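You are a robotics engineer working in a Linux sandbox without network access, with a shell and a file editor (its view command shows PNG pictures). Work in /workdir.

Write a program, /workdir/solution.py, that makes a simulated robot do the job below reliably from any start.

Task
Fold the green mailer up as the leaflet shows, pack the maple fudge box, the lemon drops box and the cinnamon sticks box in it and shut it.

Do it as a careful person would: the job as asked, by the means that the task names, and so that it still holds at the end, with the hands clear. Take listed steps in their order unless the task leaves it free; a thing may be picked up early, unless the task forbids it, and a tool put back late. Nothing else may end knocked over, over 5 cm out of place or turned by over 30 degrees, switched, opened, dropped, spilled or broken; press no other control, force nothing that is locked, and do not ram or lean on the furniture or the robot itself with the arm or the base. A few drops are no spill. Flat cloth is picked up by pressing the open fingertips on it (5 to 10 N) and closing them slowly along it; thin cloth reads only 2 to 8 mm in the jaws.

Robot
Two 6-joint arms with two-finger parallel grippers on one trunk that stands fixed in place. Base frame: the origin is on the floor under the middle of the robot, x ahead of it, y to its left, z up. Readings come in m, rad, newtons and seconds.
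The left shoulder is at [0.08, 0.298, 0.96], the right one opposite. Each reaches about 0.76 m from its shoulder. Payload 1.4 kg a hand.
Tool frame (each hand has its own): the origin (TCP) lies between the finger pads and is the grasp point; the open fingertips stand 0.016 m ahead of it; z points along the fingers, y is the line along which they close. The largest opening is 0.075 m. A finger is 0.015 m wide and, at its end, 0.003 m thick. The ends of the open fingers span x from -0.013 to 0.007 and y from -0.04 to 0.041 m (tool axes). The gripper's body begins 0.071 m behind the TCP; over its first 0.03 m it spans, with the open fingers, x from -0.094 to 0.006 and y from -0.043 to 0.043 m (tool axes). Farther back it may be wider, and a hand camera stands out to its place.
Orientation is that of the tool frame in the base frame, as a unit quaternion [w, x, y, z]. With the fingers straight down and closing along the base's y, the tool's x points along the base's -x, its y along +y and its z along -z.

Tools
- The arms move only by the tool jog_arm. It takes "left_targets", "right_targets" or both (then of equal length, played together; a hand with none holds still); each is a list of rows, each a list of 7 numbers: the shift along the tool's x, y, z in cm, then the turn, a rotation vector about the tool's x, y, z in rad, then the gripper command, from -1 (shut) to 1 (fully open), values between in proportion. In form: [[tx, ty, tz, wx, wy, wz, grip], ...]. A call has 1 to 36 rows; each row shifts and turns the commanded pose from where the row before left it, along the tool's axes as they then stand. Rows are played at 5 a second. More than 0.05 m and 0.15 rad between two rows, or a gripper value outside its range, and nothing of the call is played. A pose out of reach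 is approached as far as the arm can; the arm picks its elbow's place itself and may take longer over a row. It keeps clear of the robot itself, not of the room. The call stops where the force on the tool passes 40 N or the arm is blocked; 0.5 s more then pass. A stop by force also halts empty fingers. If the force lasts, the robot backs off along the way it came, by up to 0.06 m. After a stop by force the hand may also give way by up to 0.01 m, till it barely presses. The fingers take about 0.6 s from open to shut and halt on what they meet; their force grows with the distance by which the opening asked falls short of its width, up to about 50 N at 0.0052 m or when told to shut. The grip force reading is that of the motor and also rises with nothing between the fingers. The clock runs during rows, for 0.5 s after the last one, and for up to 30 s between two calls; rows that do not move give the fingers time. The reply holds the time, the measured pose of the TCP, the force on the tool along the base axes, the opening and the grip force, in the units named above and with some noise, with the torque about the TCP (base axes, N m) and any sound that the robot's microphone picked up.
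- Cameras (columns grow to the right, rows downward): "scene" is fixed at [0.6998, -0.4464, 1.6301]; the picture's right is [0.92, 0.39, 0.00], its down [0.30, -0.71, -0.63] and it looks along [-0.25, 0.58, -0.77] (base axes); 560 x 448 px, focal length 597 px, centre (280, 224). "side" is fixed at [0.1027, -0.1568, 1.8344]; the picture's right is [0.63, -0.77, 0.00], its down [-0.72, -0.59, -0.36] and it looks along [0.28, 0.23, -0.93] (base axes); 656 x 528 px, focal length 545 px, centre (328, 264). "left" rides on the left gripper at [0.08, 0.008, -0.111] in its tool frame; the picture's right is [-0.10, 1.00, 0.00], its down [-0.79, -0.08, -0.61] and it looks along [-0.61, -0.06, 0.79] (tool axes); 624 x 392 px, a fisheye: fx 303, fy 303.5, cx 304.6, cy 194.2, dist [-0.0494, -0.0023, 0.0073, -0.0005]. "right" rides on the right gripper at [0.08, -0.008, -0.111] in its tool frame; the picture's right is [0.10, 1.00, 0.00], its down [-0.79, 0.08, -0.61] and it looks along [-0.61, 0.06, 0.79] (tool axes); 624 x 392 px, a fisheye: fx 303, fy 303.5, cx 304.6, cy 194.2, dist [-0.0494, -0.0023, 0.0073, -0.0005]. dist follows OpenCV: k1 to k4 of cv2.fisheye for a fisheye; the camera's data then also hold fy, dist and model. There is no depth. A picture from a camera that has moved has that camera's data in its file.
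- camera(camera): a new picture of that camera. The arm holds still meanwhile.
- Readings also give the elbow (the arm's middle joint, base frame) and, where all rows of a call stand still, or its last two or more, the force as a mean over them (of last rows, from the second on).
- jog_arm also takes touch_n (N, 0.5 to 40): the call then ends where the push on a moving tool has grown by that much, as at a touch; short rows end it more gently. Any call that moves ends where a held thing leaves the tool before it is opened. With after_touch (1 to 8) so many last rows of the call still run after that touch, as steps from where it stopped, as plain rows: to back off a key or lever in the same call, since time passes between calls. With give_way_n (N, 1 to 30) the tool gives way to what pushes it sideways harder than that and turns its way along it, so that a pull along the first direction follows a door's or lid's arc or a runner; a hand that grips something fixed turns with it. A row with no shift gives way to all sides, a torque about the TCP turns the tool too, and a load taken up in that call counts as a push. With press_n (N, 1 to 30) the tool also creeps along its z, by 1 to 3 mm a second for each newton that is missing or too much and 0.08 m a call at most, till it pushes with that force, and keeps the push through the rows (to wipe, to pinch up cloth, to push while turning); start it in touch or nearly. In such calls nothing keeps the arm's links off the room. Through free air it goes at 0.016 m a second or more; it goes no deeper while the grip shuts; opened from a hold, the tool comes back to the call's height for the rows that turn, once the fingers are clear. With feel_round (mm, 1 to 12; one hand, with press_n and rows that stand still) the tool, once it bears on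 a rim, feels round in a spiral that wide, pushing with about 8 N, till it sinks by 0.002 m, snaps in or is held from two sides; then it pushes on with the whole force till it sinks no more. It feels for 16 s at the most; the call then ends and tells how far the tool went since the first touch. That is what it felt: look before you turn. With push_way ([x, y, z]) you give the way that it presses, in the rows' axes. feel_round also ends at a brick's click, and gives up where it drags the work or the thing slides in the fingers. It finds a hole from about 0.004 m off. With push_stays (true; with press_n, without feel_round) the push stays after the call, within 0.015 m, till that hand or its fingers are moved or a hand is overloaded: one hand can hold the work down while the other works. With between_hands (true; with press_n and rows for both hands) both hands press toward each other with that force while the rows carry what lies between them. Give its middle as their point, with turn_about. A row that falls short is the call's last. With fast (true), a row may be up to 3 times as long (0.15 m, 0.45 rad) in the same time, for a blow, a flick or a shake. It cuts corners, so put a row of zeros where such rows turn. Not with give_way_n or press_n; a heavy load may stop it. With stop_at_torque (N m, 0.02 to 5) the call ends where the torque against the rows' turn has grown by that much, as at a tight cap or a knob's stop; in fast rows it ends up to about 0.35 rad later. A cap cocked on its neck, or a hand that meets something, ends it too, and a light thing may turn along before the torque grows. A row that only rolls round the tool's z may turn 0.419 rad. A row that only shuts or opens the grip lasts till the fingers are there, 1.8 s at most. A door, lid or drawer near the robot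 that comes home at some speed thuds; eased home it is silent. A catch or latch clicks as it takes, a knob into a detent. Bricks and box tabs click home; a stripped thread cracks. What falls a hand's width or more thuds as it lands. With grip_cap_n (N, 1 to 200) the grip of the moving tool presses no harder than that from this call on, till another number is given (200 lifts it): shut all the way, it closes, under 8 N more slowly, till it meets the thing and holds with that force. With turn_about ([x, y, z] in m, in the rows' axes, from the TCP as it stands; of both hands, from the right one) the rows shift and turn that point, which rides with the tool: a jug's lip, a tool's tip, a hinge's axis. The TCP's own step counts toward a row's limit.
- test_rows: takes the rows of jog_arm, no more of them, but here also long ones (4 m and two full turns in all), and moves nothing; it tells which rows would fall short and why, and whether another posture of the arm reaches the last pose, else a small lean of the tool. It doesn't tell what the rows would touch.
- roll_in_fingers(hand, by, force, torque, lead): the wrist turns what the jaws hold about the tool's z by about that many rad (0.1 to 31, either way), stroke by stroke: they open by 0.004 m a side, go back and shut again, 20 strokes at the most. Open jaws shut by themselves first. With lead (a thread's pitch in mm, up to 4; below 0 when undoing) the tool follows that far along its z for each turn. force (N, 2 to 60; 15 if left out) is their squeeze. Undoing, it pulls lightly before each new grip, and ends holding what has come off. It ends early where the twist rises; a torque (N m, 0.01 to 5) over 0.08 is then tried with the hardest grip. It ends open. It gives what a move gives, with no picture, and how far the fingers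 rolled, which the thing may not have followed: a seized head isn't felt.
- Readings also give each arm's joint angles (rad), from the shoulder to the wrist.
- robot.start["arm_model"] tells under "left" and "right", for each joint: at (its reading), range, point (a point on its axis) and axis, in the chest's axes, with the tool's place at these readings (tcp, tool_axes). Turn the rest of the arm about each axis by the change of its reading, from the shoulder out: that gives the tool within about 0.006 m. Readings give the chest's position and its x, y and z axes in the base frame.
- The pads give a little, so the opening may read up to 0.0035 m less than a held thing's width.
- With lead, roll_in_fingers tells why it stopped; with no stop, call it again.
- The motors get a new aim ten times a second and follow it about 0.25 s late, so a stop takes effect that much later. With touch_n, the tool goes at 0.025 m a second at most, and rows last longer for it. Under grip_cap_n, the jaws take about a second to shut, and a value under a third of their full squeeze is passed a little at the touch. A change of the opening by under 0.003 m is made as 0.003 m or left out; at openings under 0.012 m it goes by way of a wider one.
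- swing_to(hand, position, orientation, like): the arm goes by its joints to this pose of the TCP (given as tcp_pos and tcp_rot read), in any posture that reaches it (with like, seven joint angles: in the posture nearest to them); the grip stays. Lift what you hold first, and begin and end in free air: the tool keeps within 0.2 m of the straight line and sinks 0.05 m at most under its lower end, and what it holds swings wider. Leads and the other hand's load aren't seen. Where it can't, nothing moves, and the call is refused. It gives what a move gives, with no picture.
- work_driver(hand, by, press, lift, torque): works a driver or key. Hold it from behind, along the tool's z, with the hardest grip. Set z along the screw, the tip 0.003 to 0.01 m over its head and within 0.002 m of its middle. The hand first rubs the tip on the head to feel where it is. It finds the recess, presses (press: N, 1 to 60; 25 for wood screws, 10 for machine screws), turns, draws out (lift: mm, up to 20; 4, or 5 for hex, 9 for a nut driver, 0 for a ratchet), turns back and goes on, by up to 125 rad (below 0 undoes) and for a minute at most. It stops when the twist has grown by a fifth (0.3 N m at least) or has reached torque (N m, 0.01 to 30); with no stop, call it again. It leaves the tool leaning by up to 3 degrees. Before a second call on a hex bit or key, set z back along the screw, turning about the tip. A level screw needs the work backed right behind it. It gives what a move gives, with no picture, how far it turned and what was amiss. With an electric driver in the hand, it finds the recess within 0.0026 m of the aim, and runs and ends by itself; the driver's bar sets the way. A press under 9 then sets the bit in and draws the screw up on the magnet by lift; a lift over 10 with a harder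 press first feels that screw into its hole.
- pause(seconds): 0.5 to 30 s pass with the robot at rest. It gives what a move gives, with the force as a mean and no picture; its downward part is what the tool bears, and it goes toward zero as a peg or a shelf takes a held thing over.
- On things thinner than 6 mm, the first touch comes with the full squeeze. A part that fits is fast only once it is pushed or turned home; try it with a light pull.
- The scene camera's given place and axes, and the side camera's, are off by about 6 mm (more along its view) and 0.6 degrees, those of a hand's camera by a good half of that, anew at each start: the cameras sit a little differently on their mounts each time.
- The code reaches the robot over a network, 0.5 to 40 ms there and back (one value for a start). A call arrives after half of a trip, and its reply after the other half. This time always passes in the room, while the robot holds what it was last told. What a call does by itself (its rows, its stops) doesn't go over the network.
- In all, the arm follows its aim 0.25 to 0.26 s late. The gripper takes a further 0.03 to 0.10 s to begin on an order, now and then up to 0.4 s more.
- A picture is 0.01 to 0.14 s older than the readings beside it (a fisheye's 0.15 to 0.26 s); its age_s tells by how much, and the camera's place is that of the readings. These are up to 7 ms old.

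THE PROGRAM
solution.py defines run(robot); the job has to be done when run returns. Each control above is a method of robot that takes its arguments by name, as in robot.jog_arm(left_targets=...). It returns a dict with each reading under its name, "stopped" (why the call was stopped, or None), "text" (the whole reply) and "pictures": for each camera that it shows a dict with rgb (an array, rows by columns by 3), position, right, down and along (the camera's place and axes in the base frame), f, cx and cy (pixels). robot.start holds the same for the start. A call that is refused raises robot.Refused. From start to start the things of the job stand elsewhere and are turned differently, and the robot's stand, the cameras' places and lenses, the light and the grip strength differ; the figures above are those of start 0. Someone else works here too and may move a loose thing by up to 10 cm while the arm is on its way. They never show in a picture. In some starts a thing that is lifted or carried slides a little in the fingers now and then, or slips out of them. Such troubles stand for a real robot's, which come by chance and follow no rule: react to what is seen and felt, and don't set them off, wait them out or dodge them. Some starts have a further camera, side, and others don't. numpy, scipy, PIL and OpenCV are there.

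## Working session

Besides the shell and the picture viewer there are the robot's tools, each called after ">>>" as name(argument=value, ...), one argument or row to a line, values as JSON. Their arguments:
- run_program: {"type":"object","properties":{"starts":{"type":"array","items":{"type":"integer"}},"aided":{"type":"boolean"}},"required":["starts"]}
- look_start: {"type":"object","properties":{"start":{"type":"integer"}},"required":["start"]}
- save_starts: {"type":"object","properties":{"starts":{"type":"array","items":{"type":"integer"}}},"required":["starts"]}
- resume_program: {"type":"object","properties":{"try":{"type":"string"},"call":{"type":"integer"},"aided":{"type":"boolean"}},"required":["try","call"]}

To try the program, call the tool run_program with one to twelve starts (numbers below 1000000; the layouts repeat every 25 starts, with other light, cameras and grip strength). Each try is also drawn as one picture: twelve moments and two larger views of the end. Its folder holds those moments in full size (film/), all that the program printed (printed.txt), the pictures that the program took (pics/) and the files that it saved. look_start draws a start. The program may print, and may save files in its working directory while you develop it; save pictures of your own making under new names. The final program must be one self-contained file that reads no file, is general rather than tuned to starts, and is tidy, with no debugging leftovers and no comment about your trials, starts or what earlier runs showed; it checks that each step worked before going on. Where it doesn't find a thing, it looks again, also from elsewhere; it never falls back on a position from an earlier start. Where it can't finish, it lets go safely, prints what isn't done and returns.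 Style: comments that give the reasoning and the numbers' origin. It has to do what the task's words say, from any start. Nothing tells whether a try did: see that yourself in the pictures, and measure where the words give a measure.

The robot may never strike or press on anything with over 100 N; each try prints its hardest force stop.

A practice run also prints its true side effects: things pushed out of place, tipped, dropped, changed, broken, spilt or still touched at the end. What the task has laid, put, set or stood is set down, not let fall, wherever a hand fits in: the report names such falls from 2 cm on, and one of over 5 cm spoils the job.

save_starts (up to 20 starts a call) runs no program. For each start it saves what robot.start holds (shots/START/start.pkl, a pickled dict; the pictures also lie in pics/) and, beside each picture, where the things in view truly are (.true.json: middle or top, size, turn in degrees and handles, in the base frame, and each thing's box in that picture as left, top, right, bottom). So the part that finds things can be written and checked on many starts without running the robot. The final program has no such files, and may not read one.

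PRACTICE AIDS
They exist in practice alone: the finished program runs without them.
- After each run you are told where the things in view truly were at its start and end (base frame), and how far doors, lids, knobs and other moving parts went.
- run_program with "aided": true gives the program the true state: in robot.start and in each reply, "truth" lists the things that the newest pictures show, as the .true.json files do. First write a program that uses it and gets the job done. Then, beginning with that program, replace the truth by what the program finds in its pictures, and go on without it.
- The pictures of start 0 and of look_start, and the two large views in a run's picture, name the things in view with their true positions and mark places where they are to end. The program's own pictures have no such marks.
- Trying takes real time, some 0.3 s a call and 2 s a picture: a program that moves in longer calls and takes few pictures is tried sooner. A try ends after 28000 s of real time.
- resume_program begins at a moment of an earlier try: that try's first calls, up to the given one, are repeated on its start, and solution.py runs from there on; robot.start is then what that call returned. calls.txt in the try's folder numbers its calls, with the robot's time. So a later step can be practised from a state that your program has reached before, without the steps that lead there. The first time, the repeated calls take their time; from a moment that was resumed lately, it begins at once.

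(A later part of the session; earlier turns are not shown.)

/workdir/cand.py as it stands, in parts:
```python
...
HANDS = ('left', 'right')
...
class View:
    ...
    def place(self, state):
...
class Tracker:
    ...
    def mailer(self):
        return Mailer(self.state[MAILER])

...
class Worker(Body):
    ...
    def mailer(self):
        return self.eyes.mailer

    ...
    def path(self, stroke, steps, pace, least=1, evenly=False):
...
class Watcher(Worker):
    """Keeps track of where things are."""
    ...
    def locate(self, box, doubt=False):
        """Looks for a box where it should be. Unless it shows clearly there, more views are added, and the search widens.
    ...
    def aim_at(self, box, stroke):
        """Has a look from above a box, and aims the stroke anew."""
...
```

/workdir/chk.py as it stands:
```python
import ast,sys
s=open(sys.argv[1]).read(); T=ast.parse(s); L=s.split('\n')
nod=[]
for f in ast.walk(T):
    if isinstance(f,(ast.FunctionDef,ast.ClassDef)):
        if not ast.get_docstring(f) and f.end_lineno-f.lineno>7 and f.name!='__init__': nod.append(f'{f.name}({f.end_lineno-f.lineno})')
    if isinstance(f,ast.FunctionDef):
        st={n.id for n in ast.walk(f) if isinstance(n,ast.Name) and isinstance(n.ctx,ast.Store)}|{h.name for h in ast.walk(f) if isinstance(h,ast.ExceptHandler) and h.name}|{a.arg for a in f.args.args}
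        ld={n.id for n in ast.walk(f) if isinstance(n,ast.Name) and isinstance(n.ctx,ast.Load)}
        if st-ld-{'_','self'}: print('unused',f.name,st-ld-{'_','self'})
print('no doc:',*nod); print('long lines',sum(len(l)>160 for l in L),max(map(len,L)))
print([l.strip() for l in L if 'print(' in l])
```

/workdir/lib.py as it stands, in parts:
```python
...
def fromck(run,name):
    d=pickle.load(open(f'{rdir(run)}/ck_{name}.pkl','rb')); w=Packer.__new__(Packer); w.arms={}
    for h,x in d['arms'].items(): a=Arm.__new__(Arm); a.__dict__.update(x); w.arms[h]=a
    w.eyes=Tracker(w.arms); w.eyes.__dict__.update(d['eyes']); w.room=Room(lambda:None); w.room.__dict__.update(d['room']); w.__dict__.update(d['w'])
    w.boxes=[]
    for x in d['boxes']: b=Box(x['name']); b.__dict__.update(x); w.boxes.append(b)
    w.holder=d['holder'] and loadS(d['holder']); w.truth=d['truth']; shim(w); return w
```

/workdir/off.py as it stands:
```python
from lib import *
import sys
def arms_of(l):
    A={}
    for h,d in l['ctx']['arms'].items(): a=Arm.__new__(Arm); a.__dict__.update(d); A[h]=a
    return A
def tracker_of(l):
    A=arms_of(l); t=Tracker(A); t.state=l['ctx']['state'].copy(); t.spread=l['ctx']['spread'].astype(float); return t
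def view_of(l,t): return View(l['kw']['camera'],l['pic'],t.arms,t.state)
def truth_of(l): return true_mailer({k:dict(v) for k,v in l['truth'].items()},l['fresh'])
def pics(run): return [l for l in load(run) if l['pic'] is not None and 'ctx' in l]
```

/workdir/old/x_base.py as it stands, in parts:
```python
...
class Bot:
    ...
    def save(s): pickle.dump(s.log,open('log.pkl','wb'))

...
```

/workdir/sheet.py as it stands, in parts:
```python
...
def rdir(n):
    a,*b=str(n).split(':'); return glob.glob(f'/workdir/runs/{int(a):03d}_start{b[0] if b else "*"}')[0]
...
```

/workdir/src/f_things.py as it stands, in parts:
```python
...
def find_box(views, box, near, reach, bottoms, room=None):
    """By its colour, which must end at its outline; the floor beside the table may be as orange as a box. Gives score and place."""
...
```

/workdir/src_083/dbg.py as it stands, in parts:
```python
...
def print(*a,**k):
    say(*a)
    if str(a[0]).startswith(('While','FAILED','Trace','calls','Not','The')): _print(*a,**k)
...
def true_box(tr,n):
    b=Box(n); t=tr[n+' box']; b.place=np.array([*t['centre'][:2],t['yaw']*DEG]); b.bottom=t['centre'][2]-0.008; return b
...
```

```bash
cd /workdir && cat > t107.py <<'E'
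from off import *
import types,copy,os
G=find_box.__globals__; new=G['lights']
for run in sys.argv[1:]:
    if not os.path.exists(rdir(run)+'/ck_C.pkl'): continue
    P=[l for l in pics(run) if l['ctx']['info'] and l['ctx']['info'].get('box')]; groups=[]
    for l in P:
        key=l['ctx']['info']['box']
        if groups and groups[-1][0]==key and l['kw']['camera'] not in [x['kw']['camera'] for x in groups[-1][1]]: groups[-1][1].append(l)
        else: groups.append((key,[l]))
    w=fromck(run,'C'); w.missed=False; w.park=lambda h:None; w.look_round=lambda p:[]; out=[]
    for key,L in groups[3:]:
        V={l['kw']['camera']:view_of(l,tracker_of(l)) for l in L}; hand=[k for k in V if k in HANDS]
        try: tb=true_box(L[0]['truth'],key)
        except Exception: continue
        if not hand: continue
        w.eyes=tracker_of(L[0]); b=[x for x in w.boxes if x.name==key][0]
        w.view_from=lambda *a:hand[0]; w.views=lambda cams:[V[c] for c in cams if c in V]
        for doubt in ((False,True) if key=='lemon drops' else (False,)):
            b.place=tb.place.copy(); b.bottom=np.float64(tb.bottom)
            try: Watcher.locate(w,b,doubt); r=f'{key[:5]} packed={bool(b.packed)} err={1000*np.linalg.norm((b.place-tb.place)[:2]):.0f} z={b.bottom-tb.bottom:.3f}'
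            except Failed as t: r=f'{key} FAILED {t}'
            out.append(r)
    for key,L in groups[:3]:
        V={l['kw']['camera']:view_of(l,tracker_of(l)) for l in L}; hand=[k for k in V if k in HANDS]
        if not hand: continue
        tb=true_box(L[0]['truth'],key); b=[x for x in w.boxes if x.name==key][0]; b.place,b.bottom=tb.place.copy(),tb.bottom; w.missed=False
        w.views=lambda cams:[V[c] for c in cams if c in V]; w.aimed=lambda *a:None; s=types.SimpleNamespace(hand=hand[0],place=tb.place.copy())
        try: Watcher.aim_at(w,b,s); out.append(f'aim {key[:5]} {1000*np.linalg.norm((s.place-tb.place)[:2]):.0f}')
        except Failed as t: out.append(f'aim {key} {t}')
    print('>>',run,out,flush=True)
E
export OMP_NUM_THREADS=1; timeout 70 python t107.py 79:124 79:127 79:132 79:139 78:100 78:101 78:103 78:109 > a.txt 2>&1 & timeout 70 python t107.py 79:140 79:141 79:143 79:145 79:148 78:106 78:107 78:110 > b.txt 2>&1; wait; grep -hv "   locate" a.txt b.txt
```

```text
>> 79:124 ['maple packed=True err=13 z=0.000', 'lemon packed=True err=13 z=0.000', 'lemon packed=True err=13 z=0.000', 'cinna packed=False err=18 z=0.000', 'cinna packed=True err=11 z=0.000', 'aim maple 16', 'aim lemon 16', 'aim cinna 20']
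>> 79:127 ['maple packed=True err=12 z=0.000', 'lemon packed=False err=8 z=0.000', 'lemon packed=False err=9 z=0.000', 'cinna packed=True err=9 z=-0.016', 'aim maple 13', 'aim lemon 15', 'aim cinna 15']
>> 79:132 ['maple packed=False err=3 z=0.000', 'maple packed=True err=14 z=0.000', 'lemon packed=True err=8 z=0.000', 'lemon packed=True err=8 z=0.000', 'cinna packed=False err=4 z=0.000', 'cinna packed=True err=4 z=0.000', 'aim maple 12', 'aim lemon 13', 'aim cinna 6']
>> 79:139 ['maple packed=True err=4 z=0.000', 'lemon packed=False err=14 z=0.000', 'lemon packed=False err=14 z=0.000', 'lemon packed=True err=16 z=0.000', 'lemon packed=True err=16 z=0.000', 'cinna packed=True err=16 z=0.000', 'aim maple 11', 'aim lemon 9', 'aim cinna 16']
>> 78:100 ['lemon packed=False err=6 z=0.000', 'lemon packed=False err=26 z=0.000', 'lemon packed=False err=12 z=0.000', 'lemon packed=False err=14 z=0.000', 'cinna packed=False err=14 z=0.000', 'maple packed=True err=18 z=0.000', 'lemon packed=True err=10 z=0.000', 'lemon packed=True err=10 z=0.000', 'cinna packed=True err=8 z=0.000', 'aim maple 17', 'aim lemon 17', 'aim lemon 13']
>> 78:101 ['lemon packed=False err=8 z=0.000', 'lemon packed=False err=7 z=0.000', 'cinna packed=False err=16 z=0.000', 'maple packed=False err=11 z=0.000', 'maple packed=True err=6 z=0.000', 'lemon packed=False err=10 z=0.000', 'lemon packed=False err=7 z=0.000', 'lemon packed=False err=10 z=0.000', 'lemon packed=False err=14 z=0.000', 'lemon packed=True err=12 z=0.000', 'lemon packed=True err=10 z=0.000', 'cinna packed=True err=14 z=0.000', 'aim maple 19', 'aim maple 22', 'aim lemon 20']
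>> 78:103 ['maple packed=True err=12 z=0.000', 'lemon packed=True err=8 z=0.000', 'lemon packed=True err=8 z=0.000', 'cinna packed=True err=8 z=0.000', 'aim maple 9', 'aim lemon 12', 'aim cinna 13']
>> 79:140 ['maple packed=True err=8 z=0.000', 'lemon packed=True err=6 z=0.000', 'lemon packed=True err=6 z=0.000', 'cinna packed=False err=3 z=0.000', 'cinna packed=True err=4 z=0.000', 'aim maple 4', 'aim lemon 8', 'aim cinna 7']
>> 79:141 ['maple packed=False err=4 z=0.000', 'maple packed=False err=4 z=0.000', 'maple packed=True err=4 z=0.000', 'lemon packed=True err=4 z=0.000', 'lemon packed=True err=6 z=0.000', 'cinna packed=True err=4 z=0.000', 'aim maple 8', 'aim lemon 4', 'aim cinna 7']
>> 79:143 ['maple packed=True err=7 z=0.000', 'lemon packed=False err=2 z=0.000', 'lemon packed=False err=0 z=0.000', 'lemon packed=False err=2 z=0.000', 'lemon packed=False err=2 z=0.000', 'lemon packed=True err=7 z=0.000', 'lemon packed=True err=7 z=0.000', 'cinna packed=True err=2 z=0.000', 'aim maple 6', 'aim lemon 5', 'aim cinna 4']
>> 79:145 ['maple packed=True err=13 z=0.000', 'lemon packed=False err=13 z=0.000', 'lemon packed=False err=10 z=0.000', 'lemon packed=True err=14 z=0.000', 'lemon packed=True err=14 z=0.000', 'cinna packed=True err=13 z=0.000', 'aim maple 15', 'aim lemon 17', 'aim cinna 14']
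>> 79:148 ['maple packed=True err=2 z=0.000', 'lemon packed=False err=11 z=0.000', 'lemon packed=False err=11 z=0.000', 'lemon packed=True err=3 z=0.000', 'lemon packed=True err=3 z=0.000', 'cinna packed=True err=4 z=0.000', 'aim maple 14', 'aim lemon 13', 'aim cinna 13']
>> 78:106 ['maple packed=False err=12 z=0.000', 'lemon packed=False err=8 z=0.000', 'lemon packed=False err=8 z=0.000', 'lemon packed=True err=6 z=-0.016', 'lemon packed=True err=6 z=-0.016', 'cinna packed=False err=15 z=0.000', 'cinna packed=True err=3 z=-0.016', 'aim maple 20', 'aim lemon 20', 'aim cinna 21']
>> 78:107 ['maple packed=False err=9 z=0.000', 'maple packed=True err=6 z=0.000', 'lemon packed=True err=6 z=0.000', 'lemon packed=True err=8 z=0.000', 'cinna packed=False err=6 z=0.000', 'cinna packed=True err=8 z=0.000', 'aim maple 10', 'aim lemon 13', 'aim cinna 7']
>> 78:110 ['maple packed=True err=3 z=0.000', 'lemon packed=False err=6 z=0.000', 'lemon packed=False err=4 z=0.000', 'lemon packed=False err=7 z=0.000', 'lemon packed=False err=7 z=0.000', 'cinna packed=True err=6 z=-0.016', 'aim maple 6', 'aim lemon 21', 'aim cinna 4']
```

```bash
cd /workdir && python - <<'E'
from PIL import Image,ImageDraw
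W=Image.new('RGB',(2000,800))
for i,s in enumerate(range(150,160)):
    im=Image.open(f'runs/082_start{s}/film.png').convert('RGB').crop((70,600,570,1000)).resize((400,400)); ImageDraw.Draw(im).text((3,3),str(s),fill='white'); W.paste(im,((i%5)*400,(i//5)*400))
W.save('v/s.png')
E
ls runs/083_start159/pics | head -60 | grep png | tr '\n' ' '; ls runs/083_start159/pics | grep png | tail -12 | tr '\n' ' '; python chk.py solution.py; grep -n "#D\|self.note" solution.py | head
```

```text
000_left.png 000_right.png 000_scene.png 000_side.png 005_left.png 009_left.png 014_right.png 018_right.png 020_scene.png 021_side.png 025_right.png 029_right.png 033_left.png 040_left.png 043_left.png 047_left.png 053_right.png 056_right.png 060_right.png 066_right.png 074_left.png 085_scene.png 086_side.png 088_left.png 093_left.png 096_left.png 114_scene.png 115_side.png 117_left.png 120_left.png 751_side.png 753_right.png 756_right.png 821_scene.png 822_side.png 824_right.png 830_right.png 831_scene.png 832_side.png 835_right.png 838_scene.png 839_side.png no doc: cut_blank(18) rim_samples(13) Box(8) run(12) call(9) gap(9) pose(14) spare(8) project(9) rays(8) look_round(8) release(8) go(10)
long lines 0 159
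["print(f'While taking the camera round: {trouble}.')", "print(f'While putting the {box.name} box back: {trouble}.')", "print(f'While moving the mailer: {trouble}.')", "print(f'While looking: {trouble}.')", "print(f'While folding the {fold.name}: {trouble}.')", "print(f'While drawing the {box.name} box clear: {trouble}.')", "print(f'While packing the {box.name} box: {trouble}.')", "print(f'While taking the hands away: {trouble}.')", "print('The mailer is folded, packed and shut.')", 'print(f\'Stopped, since {trouble}. Not done: {", ".join(name for name, _ in steps)}.\')']
```

View /workdir/v/s.png

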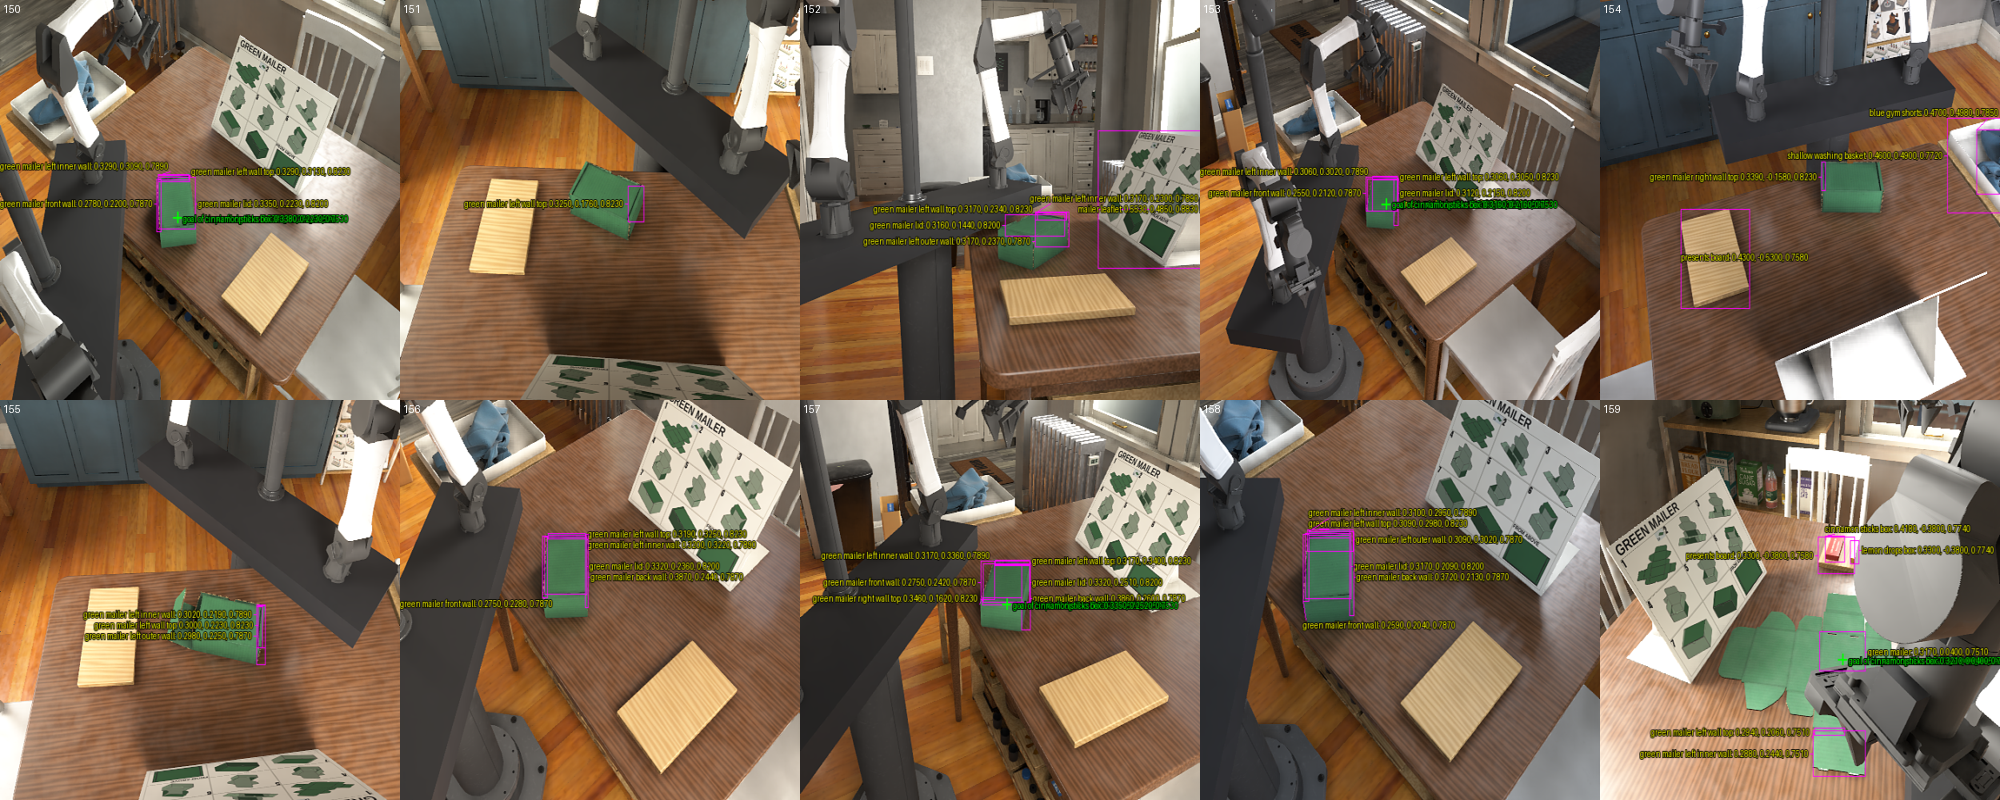

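```bash
cd /workdir && cmp cand.py solution.py && cp solution.py final_084.py && cat > t108.py <<'E'
from off import *
import importlib.util
sp=importlib.util.spec_from_file_location('sol','/workdir/solution.py'); S=importlib.util.module_from_spec(sp); sp.loader.exec_module(S)
P=[l for l in pics('79:148') if l['ctx']['info'] and l['ctx']['info'].get('box')][-3:]; V=[view_of(l,tracker_of(l)) for l in P]; w=fromck('79:148','C')
for b in w.boxes: print(b.name,S.find_box(V,b,tracker_of(P[0]).mailer.place,0.15,[S.TABLE,S.ON_BOARD,np.float64(0.785)],w.room))
print(callable(S.run))
E
OMP_NUM_THREADS=1 python t108.py
```

```text
maple fudge (np.float64(0.52814980317531), array([0.3695, 0.1045, 2.827]))
lemon drops (np.float64(0.41264994279904804), array([0.3655, 0.1045, 2.827]))
cinnamon sticks (np.float64(2.3687326778667117), array([0.3635, 0.1045, 2.827]))
True
```

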